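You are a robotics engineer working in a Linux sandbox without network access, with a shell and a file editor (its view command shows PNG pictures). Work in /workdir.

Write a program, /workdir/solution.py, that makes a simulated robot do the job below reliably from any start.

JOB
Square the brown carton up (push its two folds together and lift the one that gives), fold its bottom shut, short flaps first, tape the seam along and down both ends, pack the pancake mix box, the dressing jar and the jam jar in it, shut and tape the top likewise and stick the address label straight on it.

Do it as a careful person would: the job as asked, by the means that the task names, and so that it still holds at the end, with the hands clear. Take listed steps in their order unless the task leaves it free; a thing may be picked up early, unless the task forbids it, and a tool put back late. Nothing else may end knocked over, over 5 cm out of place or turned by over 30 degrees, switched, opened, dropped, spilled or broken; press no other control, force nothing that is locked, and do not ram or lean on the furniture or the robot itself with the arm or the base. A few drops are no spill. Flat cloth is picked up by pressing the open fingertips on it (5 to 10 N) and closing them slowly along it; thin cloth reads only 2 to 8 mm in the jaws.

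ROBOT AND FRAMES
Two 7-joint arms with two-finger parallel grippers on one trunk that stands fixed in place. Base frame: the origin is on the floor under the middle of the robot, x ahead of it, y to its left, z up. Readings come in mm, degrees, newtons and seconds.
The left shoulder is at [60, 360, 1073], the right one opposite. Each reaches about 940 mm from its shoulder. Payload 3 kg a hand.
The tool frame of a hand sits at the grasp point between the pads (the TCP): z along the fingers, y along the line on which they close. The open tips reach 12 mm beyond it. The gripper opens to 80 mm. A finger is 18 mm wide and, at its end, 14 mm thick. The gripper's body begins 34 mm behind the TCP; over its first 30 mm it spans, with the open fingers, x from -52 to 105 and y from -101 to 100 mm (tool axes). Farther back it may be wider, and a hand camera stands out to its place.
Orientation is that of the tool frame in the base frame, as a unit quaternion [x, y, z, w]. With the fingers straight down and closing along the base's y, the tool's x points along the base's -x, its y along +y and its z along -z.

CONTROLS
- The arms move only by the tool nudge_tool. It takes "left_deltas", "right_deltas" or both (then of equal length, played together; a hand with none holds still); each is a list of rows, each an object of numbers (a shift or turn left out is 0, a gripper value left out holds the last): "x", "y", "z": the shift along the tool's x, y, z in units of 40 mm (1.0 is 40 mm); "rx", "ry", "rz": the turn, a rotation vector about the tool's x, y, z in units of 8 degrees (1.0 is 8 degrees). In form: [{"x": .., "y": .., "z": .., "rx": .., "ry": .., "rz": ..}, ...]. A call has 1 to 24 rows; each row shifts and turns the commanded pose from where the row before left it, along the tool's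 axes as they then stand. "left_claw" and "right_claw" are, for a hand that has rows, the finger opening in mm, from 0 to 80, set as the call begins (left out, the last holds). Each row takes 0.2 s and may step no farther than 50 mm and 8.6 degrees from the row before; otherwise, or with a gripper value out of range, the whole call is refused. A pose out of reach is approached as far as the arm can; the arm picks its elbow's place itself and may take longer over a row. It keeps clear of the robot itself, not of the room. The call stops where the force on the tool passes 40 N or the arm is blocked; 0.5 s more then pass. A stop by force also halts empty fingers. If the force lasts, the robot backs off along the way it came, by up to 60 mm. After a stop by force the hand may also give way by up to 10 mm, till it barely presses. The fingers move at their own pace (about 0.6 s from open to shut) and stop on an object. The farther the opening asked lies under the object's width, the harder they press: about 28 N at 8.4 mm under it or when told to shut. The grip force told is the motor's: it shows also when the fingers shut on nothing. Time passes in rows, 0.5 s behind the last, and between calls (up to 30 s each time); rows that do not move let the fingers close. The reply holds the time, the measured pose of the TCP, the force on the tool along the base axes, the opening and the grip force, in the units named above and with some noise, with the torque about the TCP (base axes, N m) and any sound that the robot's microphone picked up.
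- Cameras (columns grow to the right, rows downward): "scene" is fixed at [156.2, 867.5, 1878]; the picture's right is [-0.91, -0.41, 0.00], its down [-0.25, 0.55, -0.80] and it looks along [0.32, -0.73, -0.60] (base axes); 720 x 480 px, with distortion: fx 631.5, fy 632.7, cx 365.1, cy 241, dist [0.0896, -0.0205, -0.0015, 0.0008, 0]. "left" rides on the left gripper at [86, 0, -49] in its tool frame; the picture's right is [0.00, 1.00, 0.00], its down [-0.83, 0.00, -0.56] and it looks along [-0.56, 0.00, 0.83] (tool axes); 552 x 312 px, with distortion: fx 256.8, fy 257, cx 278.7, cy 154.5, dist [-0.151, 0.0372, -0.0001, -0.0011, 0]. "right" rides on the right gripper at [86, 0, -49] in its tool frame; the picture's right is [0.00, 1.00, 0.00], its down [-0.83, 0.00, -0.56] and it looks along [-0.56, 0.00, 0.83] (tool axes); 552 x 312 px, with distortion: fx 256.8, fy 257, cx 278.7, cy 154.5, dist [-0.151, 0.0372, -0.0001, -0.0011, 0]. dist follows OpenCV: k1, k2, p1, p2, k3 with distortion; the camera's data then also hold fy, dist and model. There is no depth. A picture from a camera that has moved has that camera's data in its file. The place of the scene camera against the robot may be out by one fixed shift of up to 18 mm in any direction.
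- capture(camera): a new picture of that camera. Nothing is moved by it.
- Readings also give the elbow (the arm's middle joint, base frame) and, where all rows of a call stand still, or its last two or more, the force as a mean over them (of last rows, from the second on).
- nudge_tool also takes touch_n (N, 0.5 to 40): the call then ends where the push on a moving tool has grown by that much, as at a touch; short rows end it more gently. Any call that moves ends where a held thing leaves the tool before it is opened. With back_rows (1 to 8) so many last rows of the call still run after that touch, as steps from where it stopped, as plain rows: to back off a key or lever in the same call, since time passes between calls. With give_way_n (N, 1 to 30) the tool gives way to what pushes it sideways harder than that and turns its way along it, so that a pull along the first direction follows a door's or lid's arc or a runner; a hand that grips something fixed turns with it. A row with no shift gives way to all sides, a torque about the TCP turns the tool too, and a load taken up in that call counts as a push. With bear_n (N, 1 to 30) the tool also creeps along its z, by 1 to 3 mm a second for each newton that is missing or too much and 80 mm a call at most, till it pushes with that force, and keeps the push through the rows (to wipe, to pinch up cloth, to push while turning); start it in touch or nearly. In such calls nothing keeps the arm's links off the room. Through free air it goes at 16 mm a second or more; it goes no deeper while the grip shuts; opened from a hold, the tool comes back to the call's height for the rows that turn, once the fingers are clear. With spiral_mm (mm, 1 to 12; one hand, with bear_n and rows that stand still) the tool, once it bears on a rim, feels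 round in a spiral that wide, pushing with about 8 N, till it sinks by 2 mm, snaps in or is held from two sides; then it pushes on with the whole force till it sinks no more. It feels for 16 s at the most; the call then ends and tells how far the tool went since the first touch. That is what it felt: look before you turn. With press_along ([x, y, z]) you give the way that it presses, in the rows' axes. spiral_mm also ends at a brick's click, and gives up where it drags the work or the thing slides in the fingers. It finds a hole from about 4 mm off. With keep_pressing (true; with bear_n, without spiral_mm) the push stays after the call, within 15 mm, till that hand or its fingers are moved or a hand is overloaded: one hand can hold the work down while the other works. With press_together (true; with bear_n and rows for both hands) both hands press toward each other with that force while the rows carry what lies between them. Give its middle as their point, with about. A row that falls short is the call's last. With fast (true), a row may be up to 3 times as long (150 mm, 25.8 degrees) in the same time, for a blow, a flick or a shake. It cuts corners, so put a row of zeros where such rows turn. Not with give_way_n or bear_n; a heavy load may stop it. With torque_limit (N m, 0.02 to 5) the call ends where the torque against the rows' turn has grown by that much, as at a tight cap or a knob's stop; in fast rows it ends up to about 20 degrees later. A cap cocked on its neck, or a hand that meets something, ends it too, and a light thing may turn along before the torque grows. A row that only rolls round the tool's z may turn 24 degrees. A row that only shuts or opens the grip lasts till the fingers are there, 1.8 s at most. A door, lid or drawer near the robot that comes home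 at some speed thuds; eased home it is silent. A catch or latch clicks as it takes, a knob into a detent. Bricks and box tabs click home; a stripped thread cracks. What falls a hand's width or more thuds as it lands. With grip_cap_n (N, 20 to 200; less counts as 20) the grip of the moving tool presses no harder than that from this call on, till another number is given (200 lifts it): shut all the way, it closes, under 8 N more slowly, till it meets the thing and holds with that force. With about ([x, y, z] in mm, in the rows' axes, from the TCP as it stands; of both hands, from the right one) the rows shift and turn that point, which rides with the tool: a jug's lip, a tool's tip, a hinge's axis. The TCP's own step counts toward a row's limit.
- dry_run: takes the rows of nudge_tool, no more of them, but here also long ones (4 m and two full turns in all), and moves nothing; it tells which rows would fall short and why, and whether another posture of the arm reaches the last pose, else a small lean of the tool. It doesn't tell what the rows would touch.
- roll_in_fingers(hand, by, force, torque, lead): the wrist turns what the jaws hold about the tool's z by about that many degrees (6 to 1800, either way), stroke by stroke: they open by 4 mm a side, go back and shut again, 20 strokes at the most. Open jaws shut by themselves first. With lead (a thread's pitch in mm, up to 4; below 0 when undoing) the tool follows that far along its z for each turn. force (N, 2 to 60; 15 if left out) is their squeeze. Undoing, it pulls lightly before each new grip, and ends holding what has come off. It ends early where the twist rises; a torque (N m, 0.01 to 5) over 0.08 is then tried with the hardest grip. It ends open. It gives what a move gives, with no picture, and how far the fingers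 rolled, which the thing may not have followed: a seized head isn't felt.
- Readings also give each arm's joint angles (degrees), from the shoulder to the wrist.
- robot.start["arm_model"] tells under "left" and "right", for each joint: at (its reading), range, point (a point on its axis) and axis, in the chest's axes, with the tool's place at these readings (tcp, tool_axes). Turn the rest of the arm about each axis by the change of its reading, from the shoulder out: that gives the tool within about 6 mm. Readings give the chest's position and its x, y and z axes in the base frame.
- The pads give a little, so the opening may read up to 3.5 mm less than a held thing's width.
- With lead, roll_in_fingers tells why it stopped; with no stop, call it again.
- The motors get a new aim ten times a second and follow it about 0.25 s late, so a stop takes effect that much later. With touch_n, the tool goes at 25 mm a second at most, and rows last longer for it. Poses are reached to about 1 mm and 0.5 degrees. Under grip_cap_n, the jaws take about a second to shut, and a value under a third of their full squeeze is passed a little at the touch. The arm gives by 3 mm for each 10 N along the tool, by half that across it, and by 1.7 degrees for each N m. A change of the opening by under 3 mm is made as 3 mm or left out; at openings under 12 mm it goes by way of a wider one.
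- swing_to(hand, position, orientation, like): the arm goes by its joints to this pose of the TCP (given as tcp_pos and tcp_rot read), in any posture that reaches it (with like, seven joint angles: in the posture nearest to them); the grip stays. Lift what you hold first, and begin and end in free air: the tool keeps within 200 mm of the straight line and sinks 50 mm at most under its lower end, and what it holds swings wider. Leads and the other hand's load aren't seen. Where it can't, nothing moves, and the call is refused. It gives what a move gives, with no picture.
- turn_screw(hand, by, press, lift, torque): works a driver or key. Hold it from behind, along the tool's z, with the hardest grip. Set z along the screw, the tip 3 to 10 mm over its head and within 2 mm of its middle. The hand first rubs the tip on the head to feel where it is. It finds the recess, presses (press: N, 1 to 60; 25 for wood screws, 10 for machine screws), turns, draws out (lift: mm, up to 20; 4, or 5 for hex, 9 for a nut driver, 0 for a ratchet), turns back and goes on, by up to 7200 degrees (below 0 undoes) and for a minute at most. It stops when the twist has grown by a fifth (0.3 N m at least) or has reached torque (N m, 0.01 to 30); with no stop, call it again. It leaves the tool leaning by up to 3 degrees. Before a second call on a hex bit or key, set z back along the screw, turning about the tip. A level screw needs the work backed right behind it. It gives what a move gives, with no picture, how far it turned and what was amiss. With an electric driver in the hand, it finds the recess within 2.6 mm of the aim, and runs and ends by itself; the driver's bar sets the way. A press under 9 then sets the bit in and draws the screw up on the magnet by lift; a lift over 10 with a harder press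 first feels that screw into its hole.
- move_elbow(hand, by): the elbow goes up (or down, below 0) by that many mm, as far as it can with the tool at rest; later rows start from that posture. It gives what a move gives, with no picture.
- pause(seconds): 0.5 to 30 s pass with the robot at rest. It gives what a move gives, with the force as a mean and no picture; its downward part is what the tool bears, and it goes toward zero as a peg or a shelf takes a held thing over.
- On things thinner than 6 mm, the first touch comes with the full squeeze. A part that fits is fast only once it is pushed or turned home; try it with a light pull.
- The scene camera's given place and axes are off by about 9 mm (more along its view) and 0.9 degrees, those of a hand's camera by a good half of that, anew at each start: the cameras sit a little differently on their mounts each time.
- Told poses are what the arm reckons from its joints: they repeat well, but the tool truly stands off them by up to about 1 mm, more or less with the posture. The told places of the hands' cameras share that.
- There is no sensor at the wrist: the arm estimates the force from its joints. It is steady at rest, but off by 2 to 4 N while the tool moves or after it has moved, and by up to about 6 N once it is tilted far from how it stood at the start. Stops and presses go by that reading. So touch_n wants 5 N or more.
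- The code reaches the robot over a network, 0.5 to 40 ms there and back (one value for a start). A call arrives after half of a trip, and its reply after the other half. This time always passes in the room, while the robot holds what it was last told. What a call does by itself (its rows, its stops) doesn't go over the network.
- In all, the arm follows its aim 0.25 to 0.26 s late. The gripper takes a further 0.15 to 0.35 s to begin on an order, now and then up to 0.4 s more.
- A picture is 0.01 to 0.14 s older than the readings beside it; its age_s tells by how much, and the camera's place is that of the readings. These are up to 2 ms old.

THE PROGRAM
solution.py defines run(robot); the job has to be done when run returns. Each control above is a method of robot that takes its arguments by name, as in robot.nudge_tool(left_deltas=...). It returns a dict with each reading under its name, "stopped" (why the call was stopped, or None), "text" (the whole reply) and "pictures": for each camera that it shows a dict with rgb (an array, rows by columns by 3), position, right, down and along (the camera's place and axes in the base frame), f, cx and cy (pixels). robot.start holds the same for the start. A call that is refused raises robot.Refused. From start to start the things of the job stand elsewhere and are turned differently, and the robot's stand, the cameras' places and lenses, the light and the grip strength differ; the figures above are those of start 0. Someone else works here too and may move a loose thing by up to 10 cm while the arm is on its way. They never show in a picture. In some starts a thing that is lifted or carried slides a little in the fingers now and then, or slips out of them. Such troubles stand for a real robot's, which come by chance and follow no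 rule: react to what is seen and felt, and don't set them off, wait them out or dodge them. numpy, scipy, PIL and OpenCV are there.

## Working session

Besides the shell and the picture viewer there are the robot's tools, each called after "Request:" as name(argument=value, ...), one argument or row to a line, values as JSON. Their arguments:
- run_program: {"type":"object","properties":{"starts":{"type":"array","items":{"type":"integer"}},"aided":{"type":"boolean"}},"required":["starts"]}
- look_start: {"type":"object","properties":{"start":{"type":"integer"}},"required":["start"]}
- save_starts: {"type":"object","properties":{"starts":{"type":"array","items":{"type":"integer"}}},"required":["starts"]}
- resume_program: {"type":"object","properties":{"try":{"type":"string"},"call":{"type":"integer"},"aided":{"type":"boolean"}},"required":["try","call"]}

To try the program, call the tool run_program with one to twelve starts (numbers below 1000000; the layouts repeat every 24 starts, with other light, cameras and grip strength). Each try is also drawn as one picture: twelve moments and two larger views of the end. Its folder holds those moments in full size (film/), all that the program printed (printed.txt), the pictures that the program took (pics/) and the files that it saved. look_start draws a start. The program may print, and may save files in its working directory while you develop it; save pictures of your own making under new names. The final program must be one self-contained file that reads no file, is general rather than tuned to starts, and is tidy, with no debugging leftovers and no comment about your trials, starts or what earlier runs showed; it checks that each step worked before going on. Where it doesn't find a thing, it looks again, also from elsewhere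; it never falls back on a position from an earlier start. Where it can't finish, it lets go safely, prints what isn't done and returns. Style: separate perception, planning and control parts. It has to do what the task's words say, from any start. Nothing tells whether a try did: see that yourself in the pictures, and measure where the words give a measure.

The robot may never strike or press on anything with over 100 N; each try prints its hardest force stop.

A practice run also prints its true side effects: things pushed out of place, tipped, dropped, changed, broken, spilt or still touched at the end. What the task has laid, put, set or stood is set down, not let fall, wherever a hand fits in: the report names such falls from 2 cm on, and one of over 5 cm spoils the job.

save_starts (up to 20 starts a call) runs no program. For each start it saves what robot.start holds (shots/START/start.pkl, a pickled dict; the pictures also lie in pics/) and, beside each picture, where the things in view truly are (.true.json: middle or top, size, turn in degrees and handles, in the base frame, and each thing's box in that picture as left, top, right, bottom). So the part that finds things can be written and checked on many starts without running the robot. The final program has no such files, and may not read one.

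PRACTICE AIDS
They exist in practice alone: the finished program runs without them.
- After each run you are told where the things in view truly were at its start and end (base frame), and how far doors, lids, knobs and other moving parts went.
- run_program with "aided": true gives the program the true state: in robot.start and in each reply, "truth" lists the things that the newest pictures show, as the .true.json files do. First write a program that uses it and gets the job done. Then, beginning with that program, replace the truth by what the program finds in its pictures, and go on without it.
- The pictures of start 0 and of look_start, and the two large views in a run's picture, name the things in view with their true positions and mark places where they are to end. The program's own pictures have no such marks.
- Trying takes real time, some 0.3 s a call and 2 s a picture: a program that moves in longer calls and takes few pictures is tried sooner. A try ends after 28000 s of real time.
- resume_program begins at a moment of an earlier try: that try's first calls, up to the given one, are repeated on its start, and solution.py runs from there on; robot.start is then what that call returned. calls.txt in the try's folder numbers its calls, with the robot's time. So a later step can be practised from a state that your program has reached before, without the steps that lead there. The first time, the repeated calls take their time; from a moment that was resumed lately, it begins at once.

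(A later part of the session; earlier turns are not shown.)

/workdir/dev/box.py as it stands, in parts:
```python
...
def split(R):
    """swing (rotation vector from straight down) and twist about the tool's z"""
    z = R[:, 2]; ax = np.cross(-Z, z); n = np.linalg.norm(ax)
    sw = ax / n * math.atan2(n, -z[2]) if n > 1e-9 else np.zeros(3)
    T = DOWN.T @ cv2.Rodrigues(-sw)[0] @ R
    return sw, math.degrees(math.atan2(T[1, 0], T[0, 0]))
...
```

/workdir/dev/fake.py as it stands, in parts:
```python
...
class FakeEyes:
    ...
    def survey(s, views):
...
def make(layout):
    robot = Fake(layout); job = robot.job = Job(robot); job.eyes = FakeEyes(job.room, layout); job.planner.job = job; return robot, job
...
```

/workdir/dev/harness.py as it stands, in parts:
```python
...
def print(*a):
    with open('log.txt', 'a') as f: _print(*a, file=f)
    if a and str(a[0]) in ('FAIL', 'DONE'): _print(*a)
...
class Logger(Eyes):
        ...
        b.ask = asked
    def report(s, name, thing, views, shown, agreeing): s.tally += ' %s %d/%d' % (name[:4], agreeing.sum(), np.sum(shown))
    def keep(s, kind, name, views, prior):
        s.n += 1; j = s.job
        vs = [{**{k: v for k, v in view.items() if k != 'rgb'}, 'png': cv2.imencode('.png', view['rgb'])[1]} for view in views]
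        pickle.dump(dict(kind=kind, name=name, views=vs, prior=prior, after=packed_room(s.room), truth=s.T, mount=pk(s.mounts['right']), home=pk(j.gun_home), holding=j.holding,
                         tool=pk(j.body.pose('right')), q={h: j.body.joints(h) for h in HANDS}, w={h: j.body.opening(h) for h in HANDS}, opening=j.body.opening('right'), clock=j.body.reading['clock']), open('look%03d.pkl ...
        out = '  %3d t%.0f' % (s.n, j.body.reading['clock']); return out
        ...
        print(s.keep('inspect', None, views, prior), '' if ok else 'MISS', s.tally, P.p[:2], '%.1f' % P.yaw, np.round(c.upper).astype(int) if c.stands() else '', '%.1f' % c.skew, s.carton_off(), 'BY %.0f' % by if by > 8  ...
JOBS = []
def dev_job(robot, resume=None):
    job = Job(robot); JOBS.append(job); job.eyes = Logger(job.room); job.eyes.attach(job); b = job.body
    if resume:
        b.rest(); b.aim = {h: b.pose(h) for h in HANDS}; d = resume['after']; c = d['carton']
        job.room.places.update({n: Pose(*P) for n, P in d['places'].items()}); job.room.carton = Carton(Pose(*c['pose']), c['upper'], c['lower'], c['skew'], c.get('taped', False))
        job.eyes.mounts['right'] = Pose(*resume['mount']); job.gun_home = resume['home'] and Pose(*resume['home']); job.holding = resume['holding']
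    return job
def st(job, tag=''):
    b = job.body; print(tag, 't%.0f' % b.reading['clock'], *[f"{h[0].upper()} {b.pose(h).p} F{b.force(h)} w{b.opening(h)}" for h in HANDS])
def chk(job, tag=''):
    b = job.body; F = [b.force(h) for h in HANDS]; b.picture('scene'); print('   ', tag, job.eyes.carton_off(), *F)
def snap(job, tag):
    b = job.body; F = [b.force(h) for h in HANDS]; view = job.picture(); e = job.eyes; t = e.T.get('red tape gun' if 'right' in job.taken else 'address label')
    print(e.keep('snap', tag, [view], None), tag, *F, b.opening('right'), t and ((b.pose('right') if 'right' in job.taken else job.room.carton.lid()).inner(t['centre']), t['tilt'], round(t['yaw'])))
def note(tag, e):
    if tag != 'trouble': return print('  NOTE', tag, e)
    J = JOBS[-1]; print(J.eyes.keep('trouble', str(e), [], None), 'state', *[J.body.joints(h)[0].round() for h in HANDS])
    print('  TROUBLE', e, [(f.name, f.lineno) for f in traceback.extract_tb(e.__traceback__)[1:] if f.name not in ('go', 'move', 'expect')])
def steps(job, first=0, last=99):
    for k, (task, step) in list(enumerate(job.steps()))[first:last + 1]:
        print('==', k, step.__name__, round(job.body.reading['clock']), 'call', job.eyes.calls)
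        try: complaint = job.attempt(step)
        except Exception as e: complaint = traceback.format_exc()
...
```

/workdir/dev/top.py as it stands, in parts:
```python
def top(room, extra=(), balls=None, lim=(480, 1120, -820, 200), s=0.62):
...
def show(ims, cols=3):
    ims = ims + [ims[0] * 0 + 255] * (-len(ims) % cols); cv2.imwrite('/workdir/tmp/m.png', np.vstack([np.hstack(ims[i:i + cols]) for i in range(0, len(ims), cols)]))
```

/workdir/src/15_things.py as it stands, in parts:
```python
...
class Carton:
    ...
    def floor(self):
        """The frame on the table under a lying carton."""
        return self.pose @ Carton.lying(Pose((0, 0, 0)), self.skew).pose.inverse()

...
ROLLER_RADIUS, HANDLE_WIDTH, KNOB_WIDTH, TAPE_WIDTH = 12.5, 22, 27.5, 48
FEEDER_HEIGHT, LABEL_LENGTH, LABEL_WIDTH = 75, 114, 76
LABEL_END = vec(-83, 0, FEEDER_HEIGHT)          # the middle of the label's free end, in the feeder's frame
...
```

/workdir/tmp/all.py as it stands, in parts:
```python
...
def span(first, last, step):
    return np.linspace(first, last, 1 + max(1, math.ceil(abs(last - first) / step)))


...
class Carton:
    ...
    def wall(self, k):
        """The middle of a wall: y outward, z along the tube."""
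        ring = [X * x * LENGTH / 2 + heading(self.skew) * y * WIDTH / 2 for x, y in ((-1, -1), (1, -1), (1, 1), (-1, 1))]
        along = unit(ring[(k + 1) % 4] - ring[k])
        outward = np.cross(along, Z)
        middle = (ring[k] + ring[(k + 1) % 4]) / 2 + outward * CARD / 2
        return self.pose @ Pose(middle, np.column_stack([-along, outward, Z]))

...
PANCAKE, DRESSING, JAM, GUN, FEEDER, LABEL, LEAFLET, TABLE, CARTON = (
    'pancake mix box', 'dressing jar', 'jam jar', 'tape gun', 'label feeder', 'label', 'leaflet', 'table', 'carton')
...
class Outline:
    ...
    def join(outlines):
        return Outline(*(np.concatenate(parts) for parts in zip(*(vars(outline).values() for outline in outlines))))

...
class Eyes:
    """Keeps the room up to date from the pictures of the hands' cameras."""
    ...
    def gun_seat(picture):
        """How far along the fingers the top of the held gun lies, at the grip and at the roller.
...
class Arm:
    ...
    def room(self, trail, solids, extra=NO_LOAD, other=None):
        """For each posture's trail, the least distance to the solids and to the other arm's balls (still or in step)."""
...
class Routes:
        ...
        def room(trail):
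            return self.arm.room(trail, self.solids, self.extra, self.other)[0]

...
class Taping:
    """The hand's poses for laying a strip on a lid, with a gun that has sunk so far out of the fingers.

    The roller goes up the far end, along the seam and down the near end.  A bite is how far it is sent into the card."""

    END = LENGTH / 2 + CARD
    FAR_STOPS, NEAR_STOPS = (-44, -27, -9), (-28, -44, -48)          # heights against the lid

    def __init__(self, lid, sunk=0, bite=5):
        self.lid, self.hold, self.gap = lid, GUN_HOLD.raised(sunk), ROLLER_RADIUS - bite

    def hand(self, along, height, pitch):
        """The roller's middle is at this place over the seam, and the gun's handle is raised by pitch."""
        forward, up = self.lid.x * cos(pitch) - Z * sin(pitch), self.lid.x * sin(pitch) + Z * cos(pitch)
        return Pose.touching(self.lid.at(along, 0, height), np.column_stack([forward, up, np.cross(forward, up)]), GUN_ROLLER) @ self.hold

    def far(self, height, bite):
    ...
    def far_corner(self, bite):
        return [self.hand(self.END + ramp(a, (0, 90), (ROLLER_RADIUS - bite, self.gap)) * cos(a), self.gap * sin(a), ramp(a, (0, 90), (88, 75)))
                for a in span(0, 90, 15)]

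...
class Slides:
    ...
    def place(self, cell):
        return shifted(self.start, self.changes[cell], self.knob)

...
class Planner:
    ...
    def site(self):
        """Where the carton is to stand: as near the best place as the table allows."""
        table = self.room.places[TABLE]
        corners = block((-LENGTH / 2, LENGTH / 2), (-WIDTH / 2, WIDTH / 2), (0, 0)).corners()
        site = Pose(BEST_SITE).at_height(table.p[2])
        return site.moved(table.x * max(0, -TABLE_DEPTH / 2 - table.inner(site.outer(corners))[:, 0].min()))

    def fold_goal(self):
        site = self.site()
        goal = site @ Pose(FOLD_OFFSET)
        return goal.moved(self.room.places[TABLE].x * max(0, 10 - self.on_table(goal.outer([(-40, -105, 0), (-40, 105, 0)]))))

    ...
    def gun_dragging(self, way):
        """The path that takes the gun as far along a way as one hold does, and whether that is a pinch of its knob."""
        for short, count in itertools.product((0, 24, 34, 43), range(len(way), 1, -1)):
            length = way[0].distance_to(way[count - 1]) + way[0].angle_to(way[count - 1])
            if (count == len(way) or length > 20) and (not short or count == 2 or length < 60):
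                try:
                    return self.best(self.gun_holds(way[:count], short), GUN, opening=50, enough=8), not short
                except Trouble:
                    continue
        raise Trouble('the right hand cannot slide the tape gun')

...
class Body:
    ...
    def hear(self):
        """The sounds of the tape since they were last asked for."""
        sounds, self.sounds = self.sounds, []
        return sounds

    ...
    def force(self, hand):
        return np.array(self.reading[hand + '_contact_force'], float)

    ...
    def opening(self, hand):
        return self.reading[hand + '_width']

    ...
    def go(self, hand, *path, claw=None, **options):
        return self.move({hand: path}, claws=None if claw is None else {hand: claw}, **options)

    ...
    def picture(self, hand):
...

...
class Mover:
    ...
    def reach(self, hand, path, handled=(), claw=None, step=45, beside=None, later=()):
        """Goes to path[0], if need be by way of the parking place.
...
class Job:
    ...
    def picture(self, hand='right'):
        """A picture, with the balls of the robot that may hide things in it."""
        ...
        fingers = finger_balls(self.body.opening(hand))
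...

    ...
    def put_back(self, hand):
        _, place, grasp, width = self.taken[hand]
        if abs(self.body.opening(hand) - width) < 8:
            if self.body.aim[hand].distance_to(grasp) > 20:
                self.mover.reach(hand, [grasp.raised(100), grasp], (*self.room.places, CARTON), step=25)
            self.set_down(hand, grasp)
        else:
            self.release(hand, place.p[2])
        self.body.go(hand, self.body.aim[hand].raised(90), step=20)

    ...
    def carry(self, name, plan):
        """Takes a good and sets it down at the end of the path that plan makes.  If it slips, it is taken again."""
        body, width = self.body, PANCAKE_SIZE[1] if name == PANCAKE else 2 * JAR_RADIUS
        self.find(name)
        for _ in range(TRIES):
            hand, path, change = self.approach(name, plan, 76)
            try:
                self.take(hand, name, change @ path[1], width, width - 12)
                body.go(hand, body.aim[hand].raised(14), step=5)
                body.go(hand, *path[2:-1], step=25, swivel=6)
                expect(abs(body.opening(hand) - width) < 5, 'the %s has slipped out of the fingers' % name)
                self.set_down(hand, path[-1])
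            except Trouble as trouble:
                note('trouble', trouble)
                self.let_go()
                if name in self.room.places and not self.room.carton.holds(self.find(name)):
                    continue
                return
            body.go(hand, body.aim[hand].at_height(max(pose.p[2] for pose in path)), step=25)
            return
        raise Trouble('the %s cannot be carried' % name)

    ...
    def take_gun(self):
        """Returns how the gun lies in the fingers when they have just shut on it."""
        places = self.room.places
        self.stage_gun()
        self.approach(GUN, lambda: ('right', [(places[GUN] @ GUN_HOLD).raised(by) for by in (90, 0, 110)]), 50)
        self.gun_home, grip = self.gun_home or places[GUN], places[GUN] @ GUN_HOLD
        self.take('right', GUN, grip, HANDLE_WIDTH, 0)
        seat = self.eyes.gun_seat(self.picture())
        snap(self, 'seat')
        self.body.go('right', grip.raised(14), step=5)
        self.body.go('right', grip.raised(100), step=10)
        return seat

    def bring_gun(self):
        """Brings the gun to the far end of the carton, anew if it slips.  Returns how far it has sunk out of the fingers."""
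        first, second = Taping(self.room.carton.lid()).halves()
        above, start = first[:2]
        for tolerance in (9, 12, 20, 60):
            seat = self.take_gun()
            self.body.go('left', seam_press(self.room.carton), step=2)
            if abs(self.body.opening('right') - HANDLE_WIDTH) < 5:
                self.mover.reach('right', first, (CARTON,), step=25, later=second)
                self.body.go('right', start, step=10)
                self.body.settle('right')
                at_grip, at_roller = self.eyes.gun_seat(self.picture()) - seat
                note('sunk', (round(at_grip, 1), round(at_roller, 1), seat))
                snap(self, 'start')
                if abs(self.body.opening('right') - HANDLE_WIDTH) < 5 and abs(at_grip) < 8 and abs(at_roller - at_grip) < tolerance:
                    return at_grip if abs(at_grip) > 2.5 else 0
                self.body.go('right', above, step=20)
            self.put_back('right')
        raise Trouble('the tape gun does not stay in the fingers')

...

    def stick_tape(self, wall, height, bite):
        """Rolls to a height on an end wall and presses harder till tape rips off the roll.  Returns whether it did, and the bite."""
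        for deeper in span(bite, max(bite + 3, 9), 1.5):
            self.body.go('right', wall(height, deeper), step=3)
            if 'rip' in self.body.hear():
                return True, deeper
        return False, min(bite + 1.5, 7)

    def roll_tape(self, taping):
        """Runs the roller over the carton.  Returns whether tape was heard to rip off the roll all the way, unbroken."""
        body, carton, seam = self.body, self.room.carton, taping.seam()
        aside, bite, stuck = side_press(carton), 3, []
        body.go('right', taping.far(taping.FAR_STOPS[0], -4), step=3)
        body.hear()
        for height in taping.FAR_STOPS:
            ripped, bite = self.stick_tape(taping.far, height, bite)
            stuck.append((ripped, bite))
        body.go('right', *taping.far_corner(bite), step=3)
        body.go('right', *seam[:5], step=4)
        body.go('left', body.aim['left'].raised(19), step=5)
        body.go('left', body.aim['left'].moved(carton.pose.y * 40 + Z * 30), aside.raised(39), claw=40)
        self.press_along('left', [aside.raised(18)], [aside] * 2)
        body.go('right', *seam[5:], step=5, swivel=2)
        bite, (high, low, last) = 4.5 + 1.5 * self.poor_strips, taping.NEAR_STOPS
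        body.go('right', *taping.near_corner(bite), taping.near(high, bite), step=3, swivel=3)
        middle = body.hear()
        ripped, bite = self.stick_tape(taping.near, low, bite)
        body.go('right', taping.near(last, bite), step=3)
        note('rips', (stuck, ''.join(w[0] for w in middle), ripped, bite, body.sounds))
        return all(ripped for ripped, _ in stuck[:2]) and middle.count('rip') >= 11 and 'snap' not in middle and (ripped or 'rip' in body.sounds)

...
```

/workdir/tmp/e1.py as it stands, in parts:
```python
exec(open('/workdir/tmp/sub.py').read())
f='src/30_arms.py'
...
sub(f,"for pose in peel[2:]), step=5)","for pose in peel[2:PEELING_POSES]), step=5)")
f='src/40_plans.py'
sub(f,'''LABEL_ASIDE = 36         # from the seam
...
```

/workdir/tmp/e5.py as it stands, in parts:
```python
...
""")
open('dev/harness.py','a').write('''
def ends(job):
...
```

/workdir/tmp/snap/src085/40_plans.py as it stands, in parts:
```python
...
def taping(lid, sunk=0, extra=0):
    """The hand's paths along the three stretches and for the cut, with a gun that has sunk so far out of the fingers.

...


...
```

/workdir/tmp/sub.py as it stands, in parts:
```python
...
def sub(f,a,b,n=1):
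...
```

```bash
cd /workdir && grep -n "note(\|snap(\|report" src/*.py | cut -c1-170; sed -n 296,402p src/60_job.py; cat src/25_eyes.py
```

```text
src/25_eyes.py:115:        self.report(name, shifted(place, change), views, shown, agreeing)
src/25_eyes.py:118:    def report(self, *_):
src/25_eyes.py:179:        self.report('all', model(changes)[0], views, shown, agreeing)
src/25_eyes.py:230:        self.report(CARTON, changed(changes), views, shown, agreeing)
src/60_job.py:50:                note('trouble', trouble)
src/60_job.py:203:                note('trouble', trouble)
src/60_job.py:288:            note('lift', (body.force('left'), body.force('right')))
src/60_job.py:502:            note('knob', body.opening('right'))
src/60_job.py:524:        snap(self, 'seat')
src/60_job.py:541:                note('sunk', (round(at_grip, 1), round(at_roller, 1), seat))
src/60_job.py:542:                snap(self, 'start')
src/60_job.py:585:        note('rips', (stuck, ''.join(w[0] for w in middle), ripped, bite, body.sounds))
src/60_job.py:596:        note('cut', (ahead, body.sounds))
src/60_job.py:607:        snap(self, 'near')
src/60_job.py:641:        snap(self, 'over')
src/60_job.py:647:        snap(self, 'pinned')
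src/60_job.py:651:        snap(self, 'left')
src/60_job.py:669:        note('label', place and (place.p, place.yaw))
    def square_up(self):
        """The creases are bent well past square, since they spring back."""
        body = self.body
        if self.room.carton.skew > 10:
            self.inspect()
        if self.room.carton.skew < 10:
            self.make_room()
        if self.room.carton.skew < 75:
            self.lift_fold()
        else:
            touch = fold_arc(self.room.carton.floor(), self.room.carton.skew, 133)
            self.mover.reach('right', [touch[0].raised(60)] + touch, (CARTON,), 30)
            body.go('right', touch[0].raised(10), step=10)
        floor = self.room.carton.floor()
        body.go('right', *fold_arc(floor, self.room.carton.skew, 133), step=4)
        body.rest(6)
        back = fold_arc(floor, 130, 92)
        body.go('right', *back, step=5)
        body.go('right', back[-1].moved(30 * Z - 8 * floor.y))
        expect(abs(self.inspect(Carton.lying(floor, 90)).skew - 90) < 7, 'the carton is not square')

    def stand_up(self):
        body, carton = self.body, self.room.carton
        if carton.stands():
            self.inspect()
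            return
        poses = standing_up(carton, self.planner.site())
        paths = ([pinch.moved(carton.pose.z * 45)] + riding(pinch, [carton.pose] + poses)
                 for pinch in (flap_pinch(carton, aside, camera) for aside in (20, 40, 60) for camera in (1, -1)))
        path = self.planner.best(paths, CARTON, hand='left')
        self.park('right')
        self.mover.reach('left', path, (CARTON,), 30)
        body.go('left', path[1], step=8)
        expect(1 < body.grip('left', 0) < 7, 'the flap is not in the fingers')
        body.go('left', *path[2:-1], step=15, swivel=4)
        body.go('left', path[-1], step=2)
        expect(body.opening('left') > 1, 'the carton has slipped out of the fingers')
        self.room.carton = carton.changed(pose=poses[-1].raised(1.5))
        body.grip('left', 30)
        body.go('left', path[-1].raised(60))
        self.inspect()

    def press_along(self, hand, above, path, step=5):
        """Comes down on the first pose of a path and follows it."""
        self.body.go(hand, *above, step=10)
        self.body.go(hand, path[0], step=2)
        self.body.go(hand, *path[1:], step=step)

    def ride_flap(self, above, path):
        self.mover.reach('right', above + path, (CARTON,), 0)
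        self.press_along('right', above, path)

    def centre(self):
        """Slides the standing carton to its site, if it has wandered off and has a flap up to take it by."""
        body = self.body
        for _ in range(3):
            carton = self.room.carton
            goal = self.planner.site().at_height(carton.pose.p[2])
            if np.all(np.abs(goal.inner(carton.pose.p)) < (10, 18, 1)) and goal.angle_to(carton.pose) < 3.5 or abs(carton.upper[RIGHT]) > 25:
                return
            path = self.planner.best((flap_slide(carton, goal, camera) for camera in (1, -1)), CARTON)
            self.mover.reach('right', path, (CARTON,), 30)
            body.go('right', path[1], step=8)
            expect(1 < body.grip('right', 0) < 7, 'the flap is not in the fingers')
            body.go('right', *path[2:], step=5, swivel=2)
            body.grip('right', 30)
            body.go('right', path[-1].backed(50))
            self.inspect(carton.changed(pose=goal))

    def fold_short_flaps(self):
        for wall in (FAR, NEAR):
            if self.room.carton.upper[wall] < 35:
                above, fold, leaving = short_folding(self.room.carton, wall)
                self.ride_flap(above, fold)
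                self.body.go('right', *leaving, step=8)
                expect(self.inspect(self.room.carton.with_flap(wall, 55)).upper[wall] > 35, 'a short flap has not folded')

    def fold_left_flap(self):
        """The right hand holds the short flaps down till the left flap lies over them."""
        body, mover, carton = self.body, self.mover, self.room.carton
        (hold, _), first = short_hold(carton, 90), carton.upper[LEFT]
        if first < 35:
            self.park('right')
            mover.reach('right', [hold.raised(90), hold], (CARTON,), 80)
            body.go('right', hold.raised(65))
            for pose, opening in (short_hold(carton, angle) for angle in (54, 60, 66, 73, 81, 90)):
                body.go('right', pose, claw=opening, step=4)
            self.room.carton = carton.with_flap(FAR, 90).with_flap(NEAR, 90)
        fold, rest = long_folding(carton, 'left', first, max(38, first)), long_folding(carton, 'left', max(38, first), 85)
        above = [fold[0].raised(20).moved(carton.pose.y * 60), fold[0].raised(20), fold[0].raised(9)]
        mover.reach('left', above + fold, (CARTON,), 0, later=rest + [seam_press(carton), side_press(carton)])
        self.press_along('left', above[1:], fold)
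        if first < 35:
            body.go('right', hold.backed(25), step=5)
            body.go('right', hold.backed(150))
        body.go('left', *rest, step=5)
        self.room.carton = self.room.carton.with_flap(LEFT, 85)

    def fold_long_flaps(self):
        """The flaps shut together, so that neither comes down on the other's fingertips.  The left hand ends astride the seam."""
        self.fold_left_flap()
        body, carton = self.body, self.room.carton
        fold, together = long_folding(carton, 'right', carton.upper[RIGHT], 55), {hand: long_folding(carton, hand, 55, 90) for hand in HANDS}
        above = [fold[0].raised(40), fold[0].raised(9)]
        self.mover.reach('right', above + fold + together['right'], (CARTON,), 0)
        self.press_along('right', above, fold)
        body.go('left', *long_folding(carton, 'left', 85, 55), step=5)
# =============================================================================================
# Perception: the things
# =============================================================================================

def jar_look(colour):
    return Outline.circle(62.8 * Z, 24.2, colour), JAR_HEIGHT * Z, colour, 0


def gun_outline():
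    """The ring of the roll, the top of the handle and the end of the roller."""
    hub = vec(36.6, 10.7, 54.1)
    core = Outline.circle(hub, 38.1, ORANGE)
    handle = Outline.lines([(-34, -7.5, 43.5), (-151.4, -7.5, 43.5), (-151.4, -26.8, 43.5), (-34, -26.8, 43.5)], RED, 7)
    return Outline.join([Outline(core.points, core.along, -core.inward, core.colours), Outline.circle(hub, 53.6, ORANGE), handle,
                         Outline.circle(vec(141.6, -50.9, 54.2), 12, DARK, 10)])


LABEL_OUTLINE = Outline.rectangle((-58, 58), (-38.2, 38.2), 0.8, WHITE)
LABEL_MIDDLE = LABEL_END + X * LABEL_LENGTH / 2
LOOKS = {               # each thing's outline, a point on it with its colour, and how far it may be turned on the table
    PANCAKE: (Outline.rectangle((-52.8, 52.8), (-27, 27), 40.7, YELLOW), PANCAKE_SIZE[2] * Z, YELLOW, 90),
    DRESSING: jar_look(GREEN),
    JAM: jar_look(RED),
    GUN: (gun_outline(), GUN_HUB, RED, 180),
    FEEDER: (LABEL_OUTLINE.placed(Pose(LABEL_MIDDLE)), LABEL_MIDDLE, WHITE, 75),
    LABEL: (LABEL_OUTLINE, 0 * Z, WHITE, 90),
    LEAFLET: (Outline.lines([(-5, 210, 190), (-69.6, 210, 5), (-69.6, -210, 5), (-5, -210, 190)], CREAM, 20, vec(-0.94, 0, 0.33)),
              vec(-30, 0, 90), ANY, 20),
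    TABLE: (Outline.rectangle((-TABLE_DEPTH / 2, TABLE_DEPTH / 2), (-TABLE_WIDTH / 2, TABLE_WIDTH / 2), 0, GREY, 45), 0 * Z, ANY, 0),
}


TAPE_OUTLINE = Outline.join([Outline.lines([(-side * LENGTH / 2, -side * TAPE_WIDTH / 2, 0.3), (side * LENGTH / 2, -side * TAPE_WIDTH / 2, 0.3)], ORANGE)
                             for side in (-1, 1)])
RESTING_FLAPS = ((0, 0, 0, 0), (0, 55, 0, 55), (0, 88, 52, 88), SPRUNG, (-68, 0, -68, 0))
FLAP_FACE = np.array([(x, face * CARD / 2, z) for x in range(-60, 61, 20) for z in (12, 29, 46, 63) for face in (-1, 1)])


@functools.lru_cache()
def plate_outline(wall, flap):
    """Both faces of a wall, or of a flap without its hinge."""
    half, height = (WIDTH / 2, SHORT_HINGE) if wall % 2 else (LENGTH / 2, LONG_HINGE)
    corners = ([(2 - half, 0), (2 - half, FLAP), (half - 2, FLAP), (half - 2, 0)] if flap
               else [(-half, -height), (-half, height), (half, height), (half, -height), (-half, -height)])
    return Outline.join([Outline.lines([(x, face * CARD / 2, z) for x, z in corners], BROWN, 12, Y) for face in (-1, 1)])


def carton_outline(carton):
    """The walls and the upper flaps, and the lower ones too while it lies.  Of taped flaps the tape shows best."""
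    ends = [end for end in (1, -1) if not (carton.taped if end > 0 else carton.stands())]
    return Outline.join([plate_outline(k, False).placed(carton.wall(k)) for k in range(4)]
                        + [plate_outline(k, True).placed(carton.flap(k, end=end)) for k in range(4) for end in ends]
                        + [TAPE_OUTLINE.placed(carton.lid())] * carton.taped)


def variants(carton):
    """Other ways in which the carton's creases may have come to rest."""
    if carton.lies() and carton.skew > 10:
        return [carton.sheared(skew) for skew in range(2, 135, 11)]
    return [carton.changed(upper=upper) for upper in RESTING_FLAPS if carton.stands() and carton.upper != SHUT]


def grid(reach_x, reach_y, step):
    return np.array([(x, y, 0) for x in np.arange(-(reach_x // step), reach_x // step + 1) * step
                     for y in np.arange(-(reach_y // step), reach_y // step + 1) * step], float)


class Eyes:
    """Keeps the room up to date from the pictures of the hands' cameras."""

    def __init__(self, room):
        self.room = room
        self.mounts = dict.fromkeys(HANDS, Pose((0, 0, 0)))

    def view(self, picture):
        """The white label on its feeder is not to be taken for the table."""
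        places = self.room.places
        points = places.get(TABLE, BEFORE_ROBOT).outer(grid(TABLE_DEPTH / 2 - 10, TABLE_WIDTH / 2 - 10, 12))
        return View(picture, self.mounts[picture['hand']], points, [solid.placed(places[FEEDER]) for solid in SHAPES[FEEDER] if FEEDER in places])

    def outline(self, name, thing):
        return carton_outline(thing) if name == CARTON else LOOKS[name][0].placed(thing)

    def shown(self, name, thing, view):
        """Which points of a thing's outline a view should show.  The red and green edges are round and show only as contours."""
        outline = self.outline(name, thing)
        solids = self.room.solids(name, TABLE) + (thing.solids() if name == CARTON else [])
        contour = (outline.inward * (outline.points - view.camera.p)).sum(axis=1) < 15
        return view.shows(outline.points, solids) & (contour | ~np.isin(outline.colours, (RED, GREEN)))

    def spots(self, name, views, colour, height, step):
        """The points over the table, and not on other things, at which some view shows a thing's colour."""
        points = self.room.places[TABLE].outer(grid(TABLE_DEPTH / 2, TABLE_WIDTH / 2, step)) * (1, 1, 0) + height * Z
        alike = [Solid(solid.pose, 2 * solid.half + 30)
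                 for solid in self.room.solids(name, CARTON, *(other for other in LOOKS if LOOKS[other][2] != colour))]

        def coloured(view):
            behind = points + (points - view.camera.p) * (height - BEFORE_ROBOT.p[2]) / (view.camera.p[2] - height)
            return view.share(colour, view.project(points)) * view.shows(behind, alike)
        points = points[np.max([coloured(view) for view in views], axis=0) > 0.5]
        return points[clearance(points[:, None] - 20 * Z, self.room.solids(name, TABLE, CARTON)) > 0]

    def seek(self, name, views, guess, reach=2000, step=8):
        """Looks for a thing within reach of a guessed place.  Returns its place, or None."""
        outline, anchor, colour, freedom = LOOKS[name]
        about = guess.outer(anchor)
        shifts = grid(reach, reach, step) if colour == ANY else self.spots(name, views, colour, about[2], step) - about
        shifts = shifts[np.linalg.norm(shifts, axis=1) <= reach]
        if not len(shifts):
            return None
        turns = span(-freedom, freedom, math.degrees(1.4 * step / np.linalg.norm(outline.points - anchor, axis=1).max())) if freedom else [0]
        place = shifted(guess, search([(view, outline.placed(guess), 1) for view in views], about, shifts, turns, step), about)
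        shown, cameras = [self.shown(name, place, view) for view in views], [view.camera for view in views]
        change, agreeing = adjust(lambda change: (outline.placed(shifted(place, change)), cameras), (9, 9, 5 if freedom else 0.01), views, shown)
        self.report(name, shifted(place, change), views, shown, agreeing)
        return shifted(place, change) if agreeing.sum() >= max(9, (0.25 if len(views) > 1 else 0.45) * np.sum(shown)) else None

    def report(self, *_):
        pass

    @staticmethod
    def seek_table(views, step=12):
        """The place at which the table would cover most of the grey that the views show, and least else; or None."""
        choices, points = [], grid(600, 816, step).reshape(1 + 1200 // step, -1, 3)
        near = np.linalg.norm(points, axis=-1) < 280
        for yaw in span(-60, 60, 3):
            frame = Pose.upright(BEFORE_ROBOT.p, yaw)
            pixels = [view.project(frame.outer(points)) for view in views]
            grey, seen = (sum(view.share(colour, uv) for view, uv in zip(views, pixels)) for colour in (GREY, ANY))
            covered = near * cv2.blur((grey - 0.3 * seen) / np.maximum(seen, 1), (TABLE_WIDTH // step, TABLE_DEPTH // step),
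                                      borderType=cv2.BORDER_CONSTANT)
            choices.append((covered.max(), frame @ Pose(points.reshape(-1, 3)[covered.argmax()])))
        share, place = max(choices, key=lambda choice: choice[0])
        return place if share > 0.05 else None

    def survey(self, pictures):
        """Finds what it can of the table and the things on it.  Returns whether that is all of them."""
        room, table = self.room, self.seek_table([self.view(picture) for picture in pictures])
        if table is None:
            return False
        room.places.clear()
        room.places[TABLE] = table
        views = [self.view(picture) for picture in pictures]
        for name in (LEAFLET, FEEDER, GUN, *GOODS):
            place = (self.seek(name, views, table @ Pose((TABLE_DEPTH / 2 - 70, TABLE_WIDTH / 4, 0)), 130, 16) if name == LEAFLET
                     else self.seek(name, views, table))
            if place:
                room.places[name] = place
        room.carton, share = self.seek_flat(views, Carton.lying(table, 2), 60)
        return len(room.places) == len(SHAPES) and share > 0.25

    def seek_flat(self, views, guess, freedom):
        """Looks for the flat carton all over the table."""
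        about = guess.floor().at(0, -WIDTH / 2, 2 * CARD)
        shifts = self.spots(CARTON, views, BROWN, about[2], 20) - about
        if not len(shifts):
            return guess, 0
        rim = Outline.rectangle((-ON_FLAPS, ON_FLAPS), (-LENGTH / 2 - WIDTH, LENGTH / 2), 2 * CARD, BROWN, 25).placed(guess.floor())
        change = search([(view, rim, 1) for view in views], about, shifts, span(-freedom, freedom, 6), 20)
        return self.fit_carton(guess.changed(pose=shifted(guess.pose, change, about)), views)

    def calibrate(self, pictures):
        """Finds how the right camera truly sits on its mount, so that all things agree in all pictures."""
        views, room = [self.view(picture) for picture in pictures], self.room
        things, mount = {**room.places, CARTON: room.carton}, self.mounts['right']

        def changed(changes):
            moved = {name: thing.changed(pose=shifted(thing.pose, change)) if name == CARTON else shifted(thing, change)
                     for (name, thing), change in zip(things.items(), changes[6:].reshape(-1, 3))}
            return moved, mount @ Pose(changes[:3], from_rotvec(np.radians(changes[3:6])))

        def model(changes):
            moved, mount = changed(changes)
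            return Outline.join([self.outline(*item) for item in moved.items()]), [view.told @ mount for view in views]
        shown = [np.concatenate([self.shown(name, thing, view) for name, thing in things.items()]) for view in views]
        spreads = [5] * 3 + [0.6] * 3 + [value for name in things for value in (9, 9, 0.01 if name in (DRESSING, JAM) else 3)]
        changes, agreeing = adjust(model, spreads, views, shown, (12, 10, 8, 6, 4, 3, 2, 2))
        moved, self.mounts['right'] = changed(changes)
        self.report('all', model(changes)[0], views, shown, agreeing)
        room.carton = moved.pop(CARTON)
        room.places.update(moved)

    def locate(self, name, picture, reach=170):
        place = self.seek(name, [self.view(picture)], self.room.places[name], reach, 6)
        if place:
            self.room.places[name] = place
        return place is not None

    def seek_label(self, picture):
        return self.seek(LABEL, [self.view(picture)], self.room.carton.lid() @ Pose((0, LABEL_ASIDE, 0)), 80, 6)

    @staticmethod
    def gun_seat(picture):
        """How far along the fingers the top of the held gun lies, at the grip and at the roller.

        Its handle passes right under the camera, and looks the narrower the farther off it is."""
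        view = View(dict(picture, hiding=NO_LOAD), Pose((0, 0, 0)), np.zeros((0, 3)))
        edges = np.tanh(np.linalg.norm(cv2.Sobel(view.rgb, cv2.CV_32F, 1, 0, ksize=1), axis=2) / 0.3)
        shares = np.linspace(0, 1, 40)
        sights = Z + np.outer(1.08 * shares - 0.56, Y)
        choices, widths = np.array(list(itertools.product(span(0.06, 0.7, 0.003), span(0.03, 0.3, 0.002)))), 0
        for side in (-1, 1):
            uv = view.project(sights + side * (choices @ [1 - shares, shares])[..., None] * X, Pose((0, 0, 0)))
            scores = cv2.remap(edges, uv.astype(np.float32), None, cv2.INTER_LINEAR) * (0.3 + view.share(RED, uv - (4 * side, 0)))
            widths += choices[scores.sum(axis=1).argmax()]
        first, last = CAMERA.outer(sights[[0, -1]] * (HANDLE_WIDTH - 1) / widths[:, None])
        return first[2] + (last[2] - first[2]) * (vec(0, GUN_GRIP[0] - GUN_ROLLER[0]) - first[0]) / (last[0] - first[0])

    def glance(self, view):
        """Notes where things have gone that a view should show and does not."""
        for name, place in self.room.places.items():
            shown = self.shown(name, place, view)
            if name not in (TABLE, LEAFLET) and shown.mean() > 0.4 and not self.room.carton.holds(place):
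                outline = self.outline(name, place).part(shown)
                if view.evidence(*vars(outline).values(), 6).mean() < 0.35:
                    found = self.seek(name, [view], place, 130)
                    if found and found.distance_to(place) > 12:
                        self.room.places[name] = found

    def fit_carton(self, carton, views):
        """The carton near a guess that suits the views best, and the share of its edges that they bear out."""
        flaps, skew = carton.stands() and carton.upper != SHUT, carton.skew > 10 and SHUT not in (carton.upper, carton.lower)
        cameras = [view.camera for view in views]

        def changed(changes):
            moved = carton.changed(pose=shifted(carton.pose, changes), upper=carton.upper + changes[3:7] * flaps)
            return moved.sheared(carton.skew + changes[7] * skew)
        shown = [self.shown(CARTON, carton, view) for view in views]
        changes, agreeing = adjust(lambda changes: (carton_outline(changed(changes)), cameras), (9, 9, 4, 6, 6, 6, 6, 5), views, shown)
        self.report(CARTON, changed(changes), views, shown, agreeing)
        return changed(changes), agreeing.sum() / max(40, np.sum(shown))

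    def suits(self, carton, views):
        """How well the views bear out those edges of a carton that they should show."""
        outlines = [carton_outline(carton).part(self.shown(CARTON, carton, view)) for view in views]
        return sum((view.evidence(*vars(outline).values(), 2) - 0.25) @ view.weights(outline.points) for view, outline in zip(views, outlines))

    def seek_carton(self, carton, views, reach, step):
        outlines = [carton_outline(carton).part(self.shown(CARTON, carton, view)) for view in views]
        sights = [(view, outline, view.weights(outline.points)) for view, outline in zip(views, outlines)]
        change = search(sights, carton.pose.p, grid(reach, reach, step), span(-reach / 5, reach / 5, step / 2.5), step)
        return carton.changed(pose=shifted(carton.pose, change))

    def seek_flaps(self, carton, views):
        """The carton with the angles of the flaps that suit the views best."""
        walls, angles = ((LEFT, RIGHT), range(0, 61, 4)) if carton.upper == SHUT else ((LEFT, RIGHT, FAR, NEAR), range(-81, 91, 3))
        for wall in walls if carton.stands() and not carton.taped else ():
            def score(guess):
                face = guess.flap(wall).outer(FLAP_FACE)
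                return (self.suits(guess, views) - sum(view.unevenness(face[view.shows(face, guess.solids())]) for view in views) / 2
                        - abs(guess.upper[wall] - self.room.carton.upper[wall]) / 15)
            carton = max((carton.with_flap(wall, angle) for angle in (carton.upper[wall], *angles)), key=score)
        return carton

    def seek_among(self, guesses, views):
        """The carton that the best of some guesses leads to, and the share of its edges that the views bear out."""
        guess = max((self.seek_carton(guess, views, 110, 10) for guess in guesses), key=lambda guess: self.suits(guess, views))
        return self.fit_carton(self.seek_carton(self.seek_flaps(guess, views), views, 10, 5), views)

    def inspect(self, pictures, others=()):
        """Finds the carton near where it is expected.  One picture is enough only if it shows it just as expected."""
        carton, views = self.room.carton, [self.view(picture) for picture in pictures]
        found, share = self.seek_flat(views, carton, 30) if carton.skew < 10 else self.seek_among([carton], views)
        others = [*others, *variants(carton)] if share < 0.62 and len(views) > 1 else others
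        if others:
            found, share = max((found, share), self.seek_among(others, views), key=lambda fit: self.suits(fit[0], views))
        usual = share > 0.62 and found.pose.distance_to(carton.pose) < 15 and np.abs(np.subtract(found.upper, carton.upper)).max() < 15
        if share < 0.44 or len(views) == 1 and not usual:
            return False
        self.room.carton = found
        self.glance(views[-1])
        return True
```

```bash
cd /workdir && cp -r src tmp/snap/src091 && python3 - <<'E'
import re
exec(open('/workdir/tmp/sub.py').read())
f='src/60_job.py'
sub(f,"""        else:
            note('knob', body.opening('right'))
""","")
sub(f,"""            except Trouble as trouble:
                note('trouble', trouble)
""","""            except Trouble:
""")
sub(f,"""        ripped, bite = self.stick_tape(taping.near, low, bite)
""","""        ripped, bite = self.stick_tape(taping.near, low, bite, max(bite + 3, taping.NEAR_BITE))
""")
sub(f,'''    def stick_tape(self, wall, height, bite):
        """Rolls to a height on an end wall and presses harder till tape rips off the roll.  Returns whether it did, and the bite."""
        for deeper in span(bite, max(bite + 3, 9), 1.5):
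            self.body.go('right', wall(height, deeper), step=3)
            if 'rip' in self.body.hear():
                return True, deeper
        return False, min(bite + 1.5, 7)
''','''    def stick_tape(self, wall, height, bite, deepest):
        """Rolls to a height on an end wall and presses harder till tape rips off the roll.  Returns whether it did, and the bite."""
        for deeper in span(bite, max(bite + 1, deepest), 2):
            self.body.go('right', wall(height, deeper), step=3)
            if 'rip' in self.body.hear():
                return True, deeper
        return False, min(bite + 1.5, 7)
''')
sub(f,"""            ripped, bite = self.stick_tape(taping.far, height, bite)
            stuck.append((ripped, bite))
        body.go('right', *taping.far_corner(bite), step=3)
""","""            ripped, bite = self.stick_tape(taping.far, height, bite, taping.FAR_BITE)
            stuck.append(ripped)
        body.go('right', *taping.far_corner(min(bite, 9)), step=3)
""")
sub(f,"all(ripped for ripped, _ in stuck[:2])","all(stuck[:2])")
sub(f,"self.mover.reach('right', first, (CARTON,), step=25, later=second)","self.mover.reach('right', first, (CARTON,), step=15, later=second)")
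sub(f,"(*self.room.places, CARTON), step=25)","(*self.room.places, CARTON), step=15)")
sub(f,"""        seat = self.eyes.gun_seat(self.picture())
        snap(self, 'seat')
""","""        seat = self.eyes.gun_seat(self.picture())
""")
s=open(f).read(); s=re.sub(r"^ *(note|snap)\(.*\n","",s,flags=re.M); open(f,'w').write(s)
f='src/40_plans.py'
sub(f,"""    FAR_STOPS, NEAR_STOPS = (-44, -27, -9), (-28, -44, -48)          # heights against the lid
""","""    FAR_STOPS, NEAR_STOPS = (-44, -27, -9), (-28, -44, -48)          # heights against the lid
    FAR_BITE, NEAR_BITE = 21, 9                                      # the deepest; at the far end the gun gives way in the jaws
""")
f='src/25_eyes.py'
sub(f,"""
    def report(self, *_):
        pass
""","")
sub(f,"changes, agreeing = adjust(model, spreads","changes, _ = adjust(model, spreads")
s=open(f).read(); s=re.sub(r"^ *self\.report\(.*\n","",s,flags=re.M); open(f,'w').write(s)
f='dev/harness.py'
sub(f,"    def report(s, name, thing, views, shown, agreeing): s.tally += ' %s %d/%d' % (name[:4], agreeing.sum(), np.sum(shown))\n","")
sub(f,"JOBS = []\n","""JOBS = []
import sys
_adjust = adjust
def adjust(model, spreads, views, shown, *a):
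    change, agreeing = _adjust(model, spreads, views, shown, *a); JOBS[-1].eyes.tally += ' %d/%d' % (agreeing.sum(), np.sum(shown)); return change, agreeing
def wrapped(cls, name, after=None, before=None):
    plain = getattr(cls, name)
    def method(self, *a, **k):
        if before: before(self, *a)
        out = plain(self, *a, **k)
        if after: after(self, out, *a)
        return out
    method.__name__ = name; setattr(cls, name, method)
wrapped(Job, 'let_go', before=lambda job: sys.exc_info()[1] and note('trouble', sys.exc_info()[1]))
wrapped(Job, 'stick_tape', lambda job, out, wall, height, *a: print('  NOTE stick', height, out[0], '%.1f' % out[1], job.body.force('right'), job.body.opening('right')))
wrapped(Body, 'hear', lambda b, out: len(out) > 1 and print('  NOTE heard', ''.join(w[0] for w in out)))
wrapped(Job, 'cut_tape', lambda job, out, *a: print('  NOTE cut', out))
wrapped(Job, 'find_label', lambda job, place: print('  NOTE label', place and (place.p, place.yaw)))
_seat = Eyes.gun_seat
def seat(picture):
    out = _seat(picture); e = JOBS[-1].eyes; print(e.keep('snap', 'seat', [picture], None), 'NOTE seat', out, JOBS[-1].body.opening('right'), JOBS[-1].body.reading['right_grip_force']); return out
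Eyes.gun_seat = staticmethod(seat)
""")
E
grep -n "^def span" -A5 src/10_geometry.py; cat src/*.py > tmp/all.py; python3 -m pyflakes tmp/all.py 2>&1 | head; python3 - <<'E'
import re,ast
s=open('/workdir/tmp/all.py').read()
t=ast.parse(s)
names=[]
for n in ast.walk(t):
    if isinstance(n,(ast.FunctionDef,ast.ClassDef)): names.append(n.name)
    if isinstance(n,ast.Name) and isinstance(n.ctx,ast.Store) and n.id.isupper(): names.append(n.id)
print([n for n in set(names) if len(re.findall(r'\b%s\b'%n,s))<2])
for f in ast.walk(t):
    if isinstance(f,ast.FunctionDef):
        st={n.id for n in ast.walk(f) if isinstance(n,ast.Name) and isinstance(n.ctx,ast.Store)}|{a.arg for a in f.args.args}
        ld={n.id for n in ast.walk(f) if isinstance(n,ast.Name) and isinstance(n.ctx,ast.Load)}
        u=st-ld-{'_','self'}
        if u: print(f.name,u)
print(max(map(len,s.split('\n'))), len(s.split('\n')))
E
head -30 src/10_geometry.py
```

```text
56:def span(first, last, step):
57-    return np.linspace(first, last, 1 + max(1, math.ceil(abs(last - first) / step)))
58-
59-
60-def heading(degrees):
61-    return vec(cos(degrees), sin(degrees), 0)
python3.13: No module named pyflakes
['run', '__matmul__', 'LABEL_WIDTH']
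subdivide {'out'}
153 2644
"""Square up a flat carton, tape its bottom, pack three goods, tape its top and label it.

Parts: geometry, perception, planning, control.  Units: mm, degrees, newtons; base frame.
"""
import contextlib
import functools
import itertools
import math
import re

import cv2
import numpy as np
from scipy import sparse

# =============================================================================================
# Geometry
# =============================================================================================

X, Y, Z = np.eye(3)
HANDS = ('left', 'right')
OTHER = {'left': 'right', 'right': 'left'}


class Trouble(Exception):
    """A step did not work out."""


def vec(*values):
    return np.array(values, float)
```

```bash
cd /workdir && sed -i 's/^FEEDER_HEIGHT, LABEL_LENGTH, LABEL_WIDTH = 75, 114, 76/FEEDER_HEIGHT, LABEL_LENGTH = 75, 114/' src/15_things.py; cat dev/top.py; cat > tmp/t30.py <<'E'
import sys, time
exec(open('/workdir/dev/fake.py').read().split("if __name__")[0])
exec(open('/workdir/dev/top.py').read())
ims=[]
for L in (4, 6, 13, 0):
    r, job = make(L); job.eyes.survey([])
    print(L, {n[:4]: (P.p[:2], round(P.yaw)) for n, P in job.room.places.items()}, job.room.carton.floor().p, job.room.carton.floor().yaw, job.planner.site().p, job.planner.fold_goal().p)
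    ims.append(top(job.room))
show(ims, 2)
E
OMP_NUM_THREADS=1 python3 tmp/t30.py
```

```text
def top(room, extra=(), balls=None, lim=(480, 1120, -820, 200), s=0.62):
    W, H = int((lim[3] - lim[2]) * s), int((lim[1] - lim[0]) * s); im = np.full((H, W, 3), 255, np.uint8)
    px = lambda P: np.round(np.column_stack([(lim[3] - P[:, 1]) * s, (lim[1] - P[:, 0]) * s])).astype(np.int32)
    if balls is not None:
        for b in balls: cv2.circle(im, tuple(map(int, px(b[None])[0])), int(b[3] * s), (255, 235, 220), -1)
    def draw(solids, col):
        for x in solids: cv2.polylines(im, [cv2.convexHull(px(x.corners()))], True, col, 1, cv2.LINE_AA)
    for n, P in room.places.items(): draw([x.placed(P) for x in SHAPES[n][:1 if n == TABLE else 9]], {GUN: (0, 0, 255), DRESSING: (0, 160, 0), JAM: (0, 0, 200), PANCAKE: (0, 180, 220)}.get(n, (0, 0, 0)))
    if room.carton: draw(room.carton.solids(), (40, 90, 150))
    for n, P in extra: draw([x.placed(P) for x in SHAPES[n]], (255, 100, 0))
    for y, col in ((-360, (200, 0, 200)), (360, (0, 200, 0))):
        for r in (790, 905): cv2.circle(im, tuple(map(int, px(np.array([[60, y]]))[0])), int(r * s), col, 1)
    return im
def show(ims, cols=3):
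    ims = ims + [ims[0] * 0 + 255] * (-len(ims) % cols); cv2.imwrite('/workdir/tmp/m.png', np.vstack([np.hstack(ims[i:i + cols]) for i in range(0, len(ims), cols)]))
4 {'tabl': (array([ 793., -168.]), 45), 'leaf': (array([809.,  70.]), 46), 'labe': (array([ 942., -438.]), 32), 'tape': (array([1070., -286.]), 132), 'panc': (array([408.,  -6.]), 123), 'dres': (array([501., -94.]), 42), 'jam ': (array([581.,  86.]), 42)} [ 667. -200.  740.] 40.80591797995605 [ 658. -205.  740.] [ 692. -261.  740.]
6 {'tabl': (array([ 795., -167.]), 45), 'leaf': (array([780.,  72.]), 46), 'labe': (array([ 922., -400.]), 62), 'tape': (array([1031., -237.]), 131), 'panc': (array([488., -88.]), -27), 'dres': (array([481.,  51.]), 42), 'jam ': (array([587.,   0.]), 42)} [ 648. -202.  740.] 47.24223350951464 [ 659. -204.  740.] [ 694. -260.  740.]
13 {'tabl': (array([ 796., -169.]), 45), 'leaf': (array([747.,  78.]), 52), 'labe': (array([ 921., -403.]), 34), 'tape': (array([1047., -242.]), 123), 'panc': (array([489., -70.]), 90), 'dres': (array([590., -11.]), 45), 'jam ': (array([498.,  86.]), 45)} [ 657. -189.  740.] 52.27041096935373 [ 659. -204.  740.] [ 693. -260.  740.]
0 {'tabl': (array([ 792., -330.]), 0), 'leaf': (array([ 958., -174.]), 0), 'labe': (array([ 699., -598.]), -17), 'tape': (array([ 887., -614.]), 82), 'panc': (array([626., -73.]), 30), 'dres': (array([825., -70.]), 3), 'jam ': (array([775.,  24.]), 3)} [ 740. -252.  740.] -11.405326357433779 [ 648. -215.  740.] [ 628. -325.  740.]
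```

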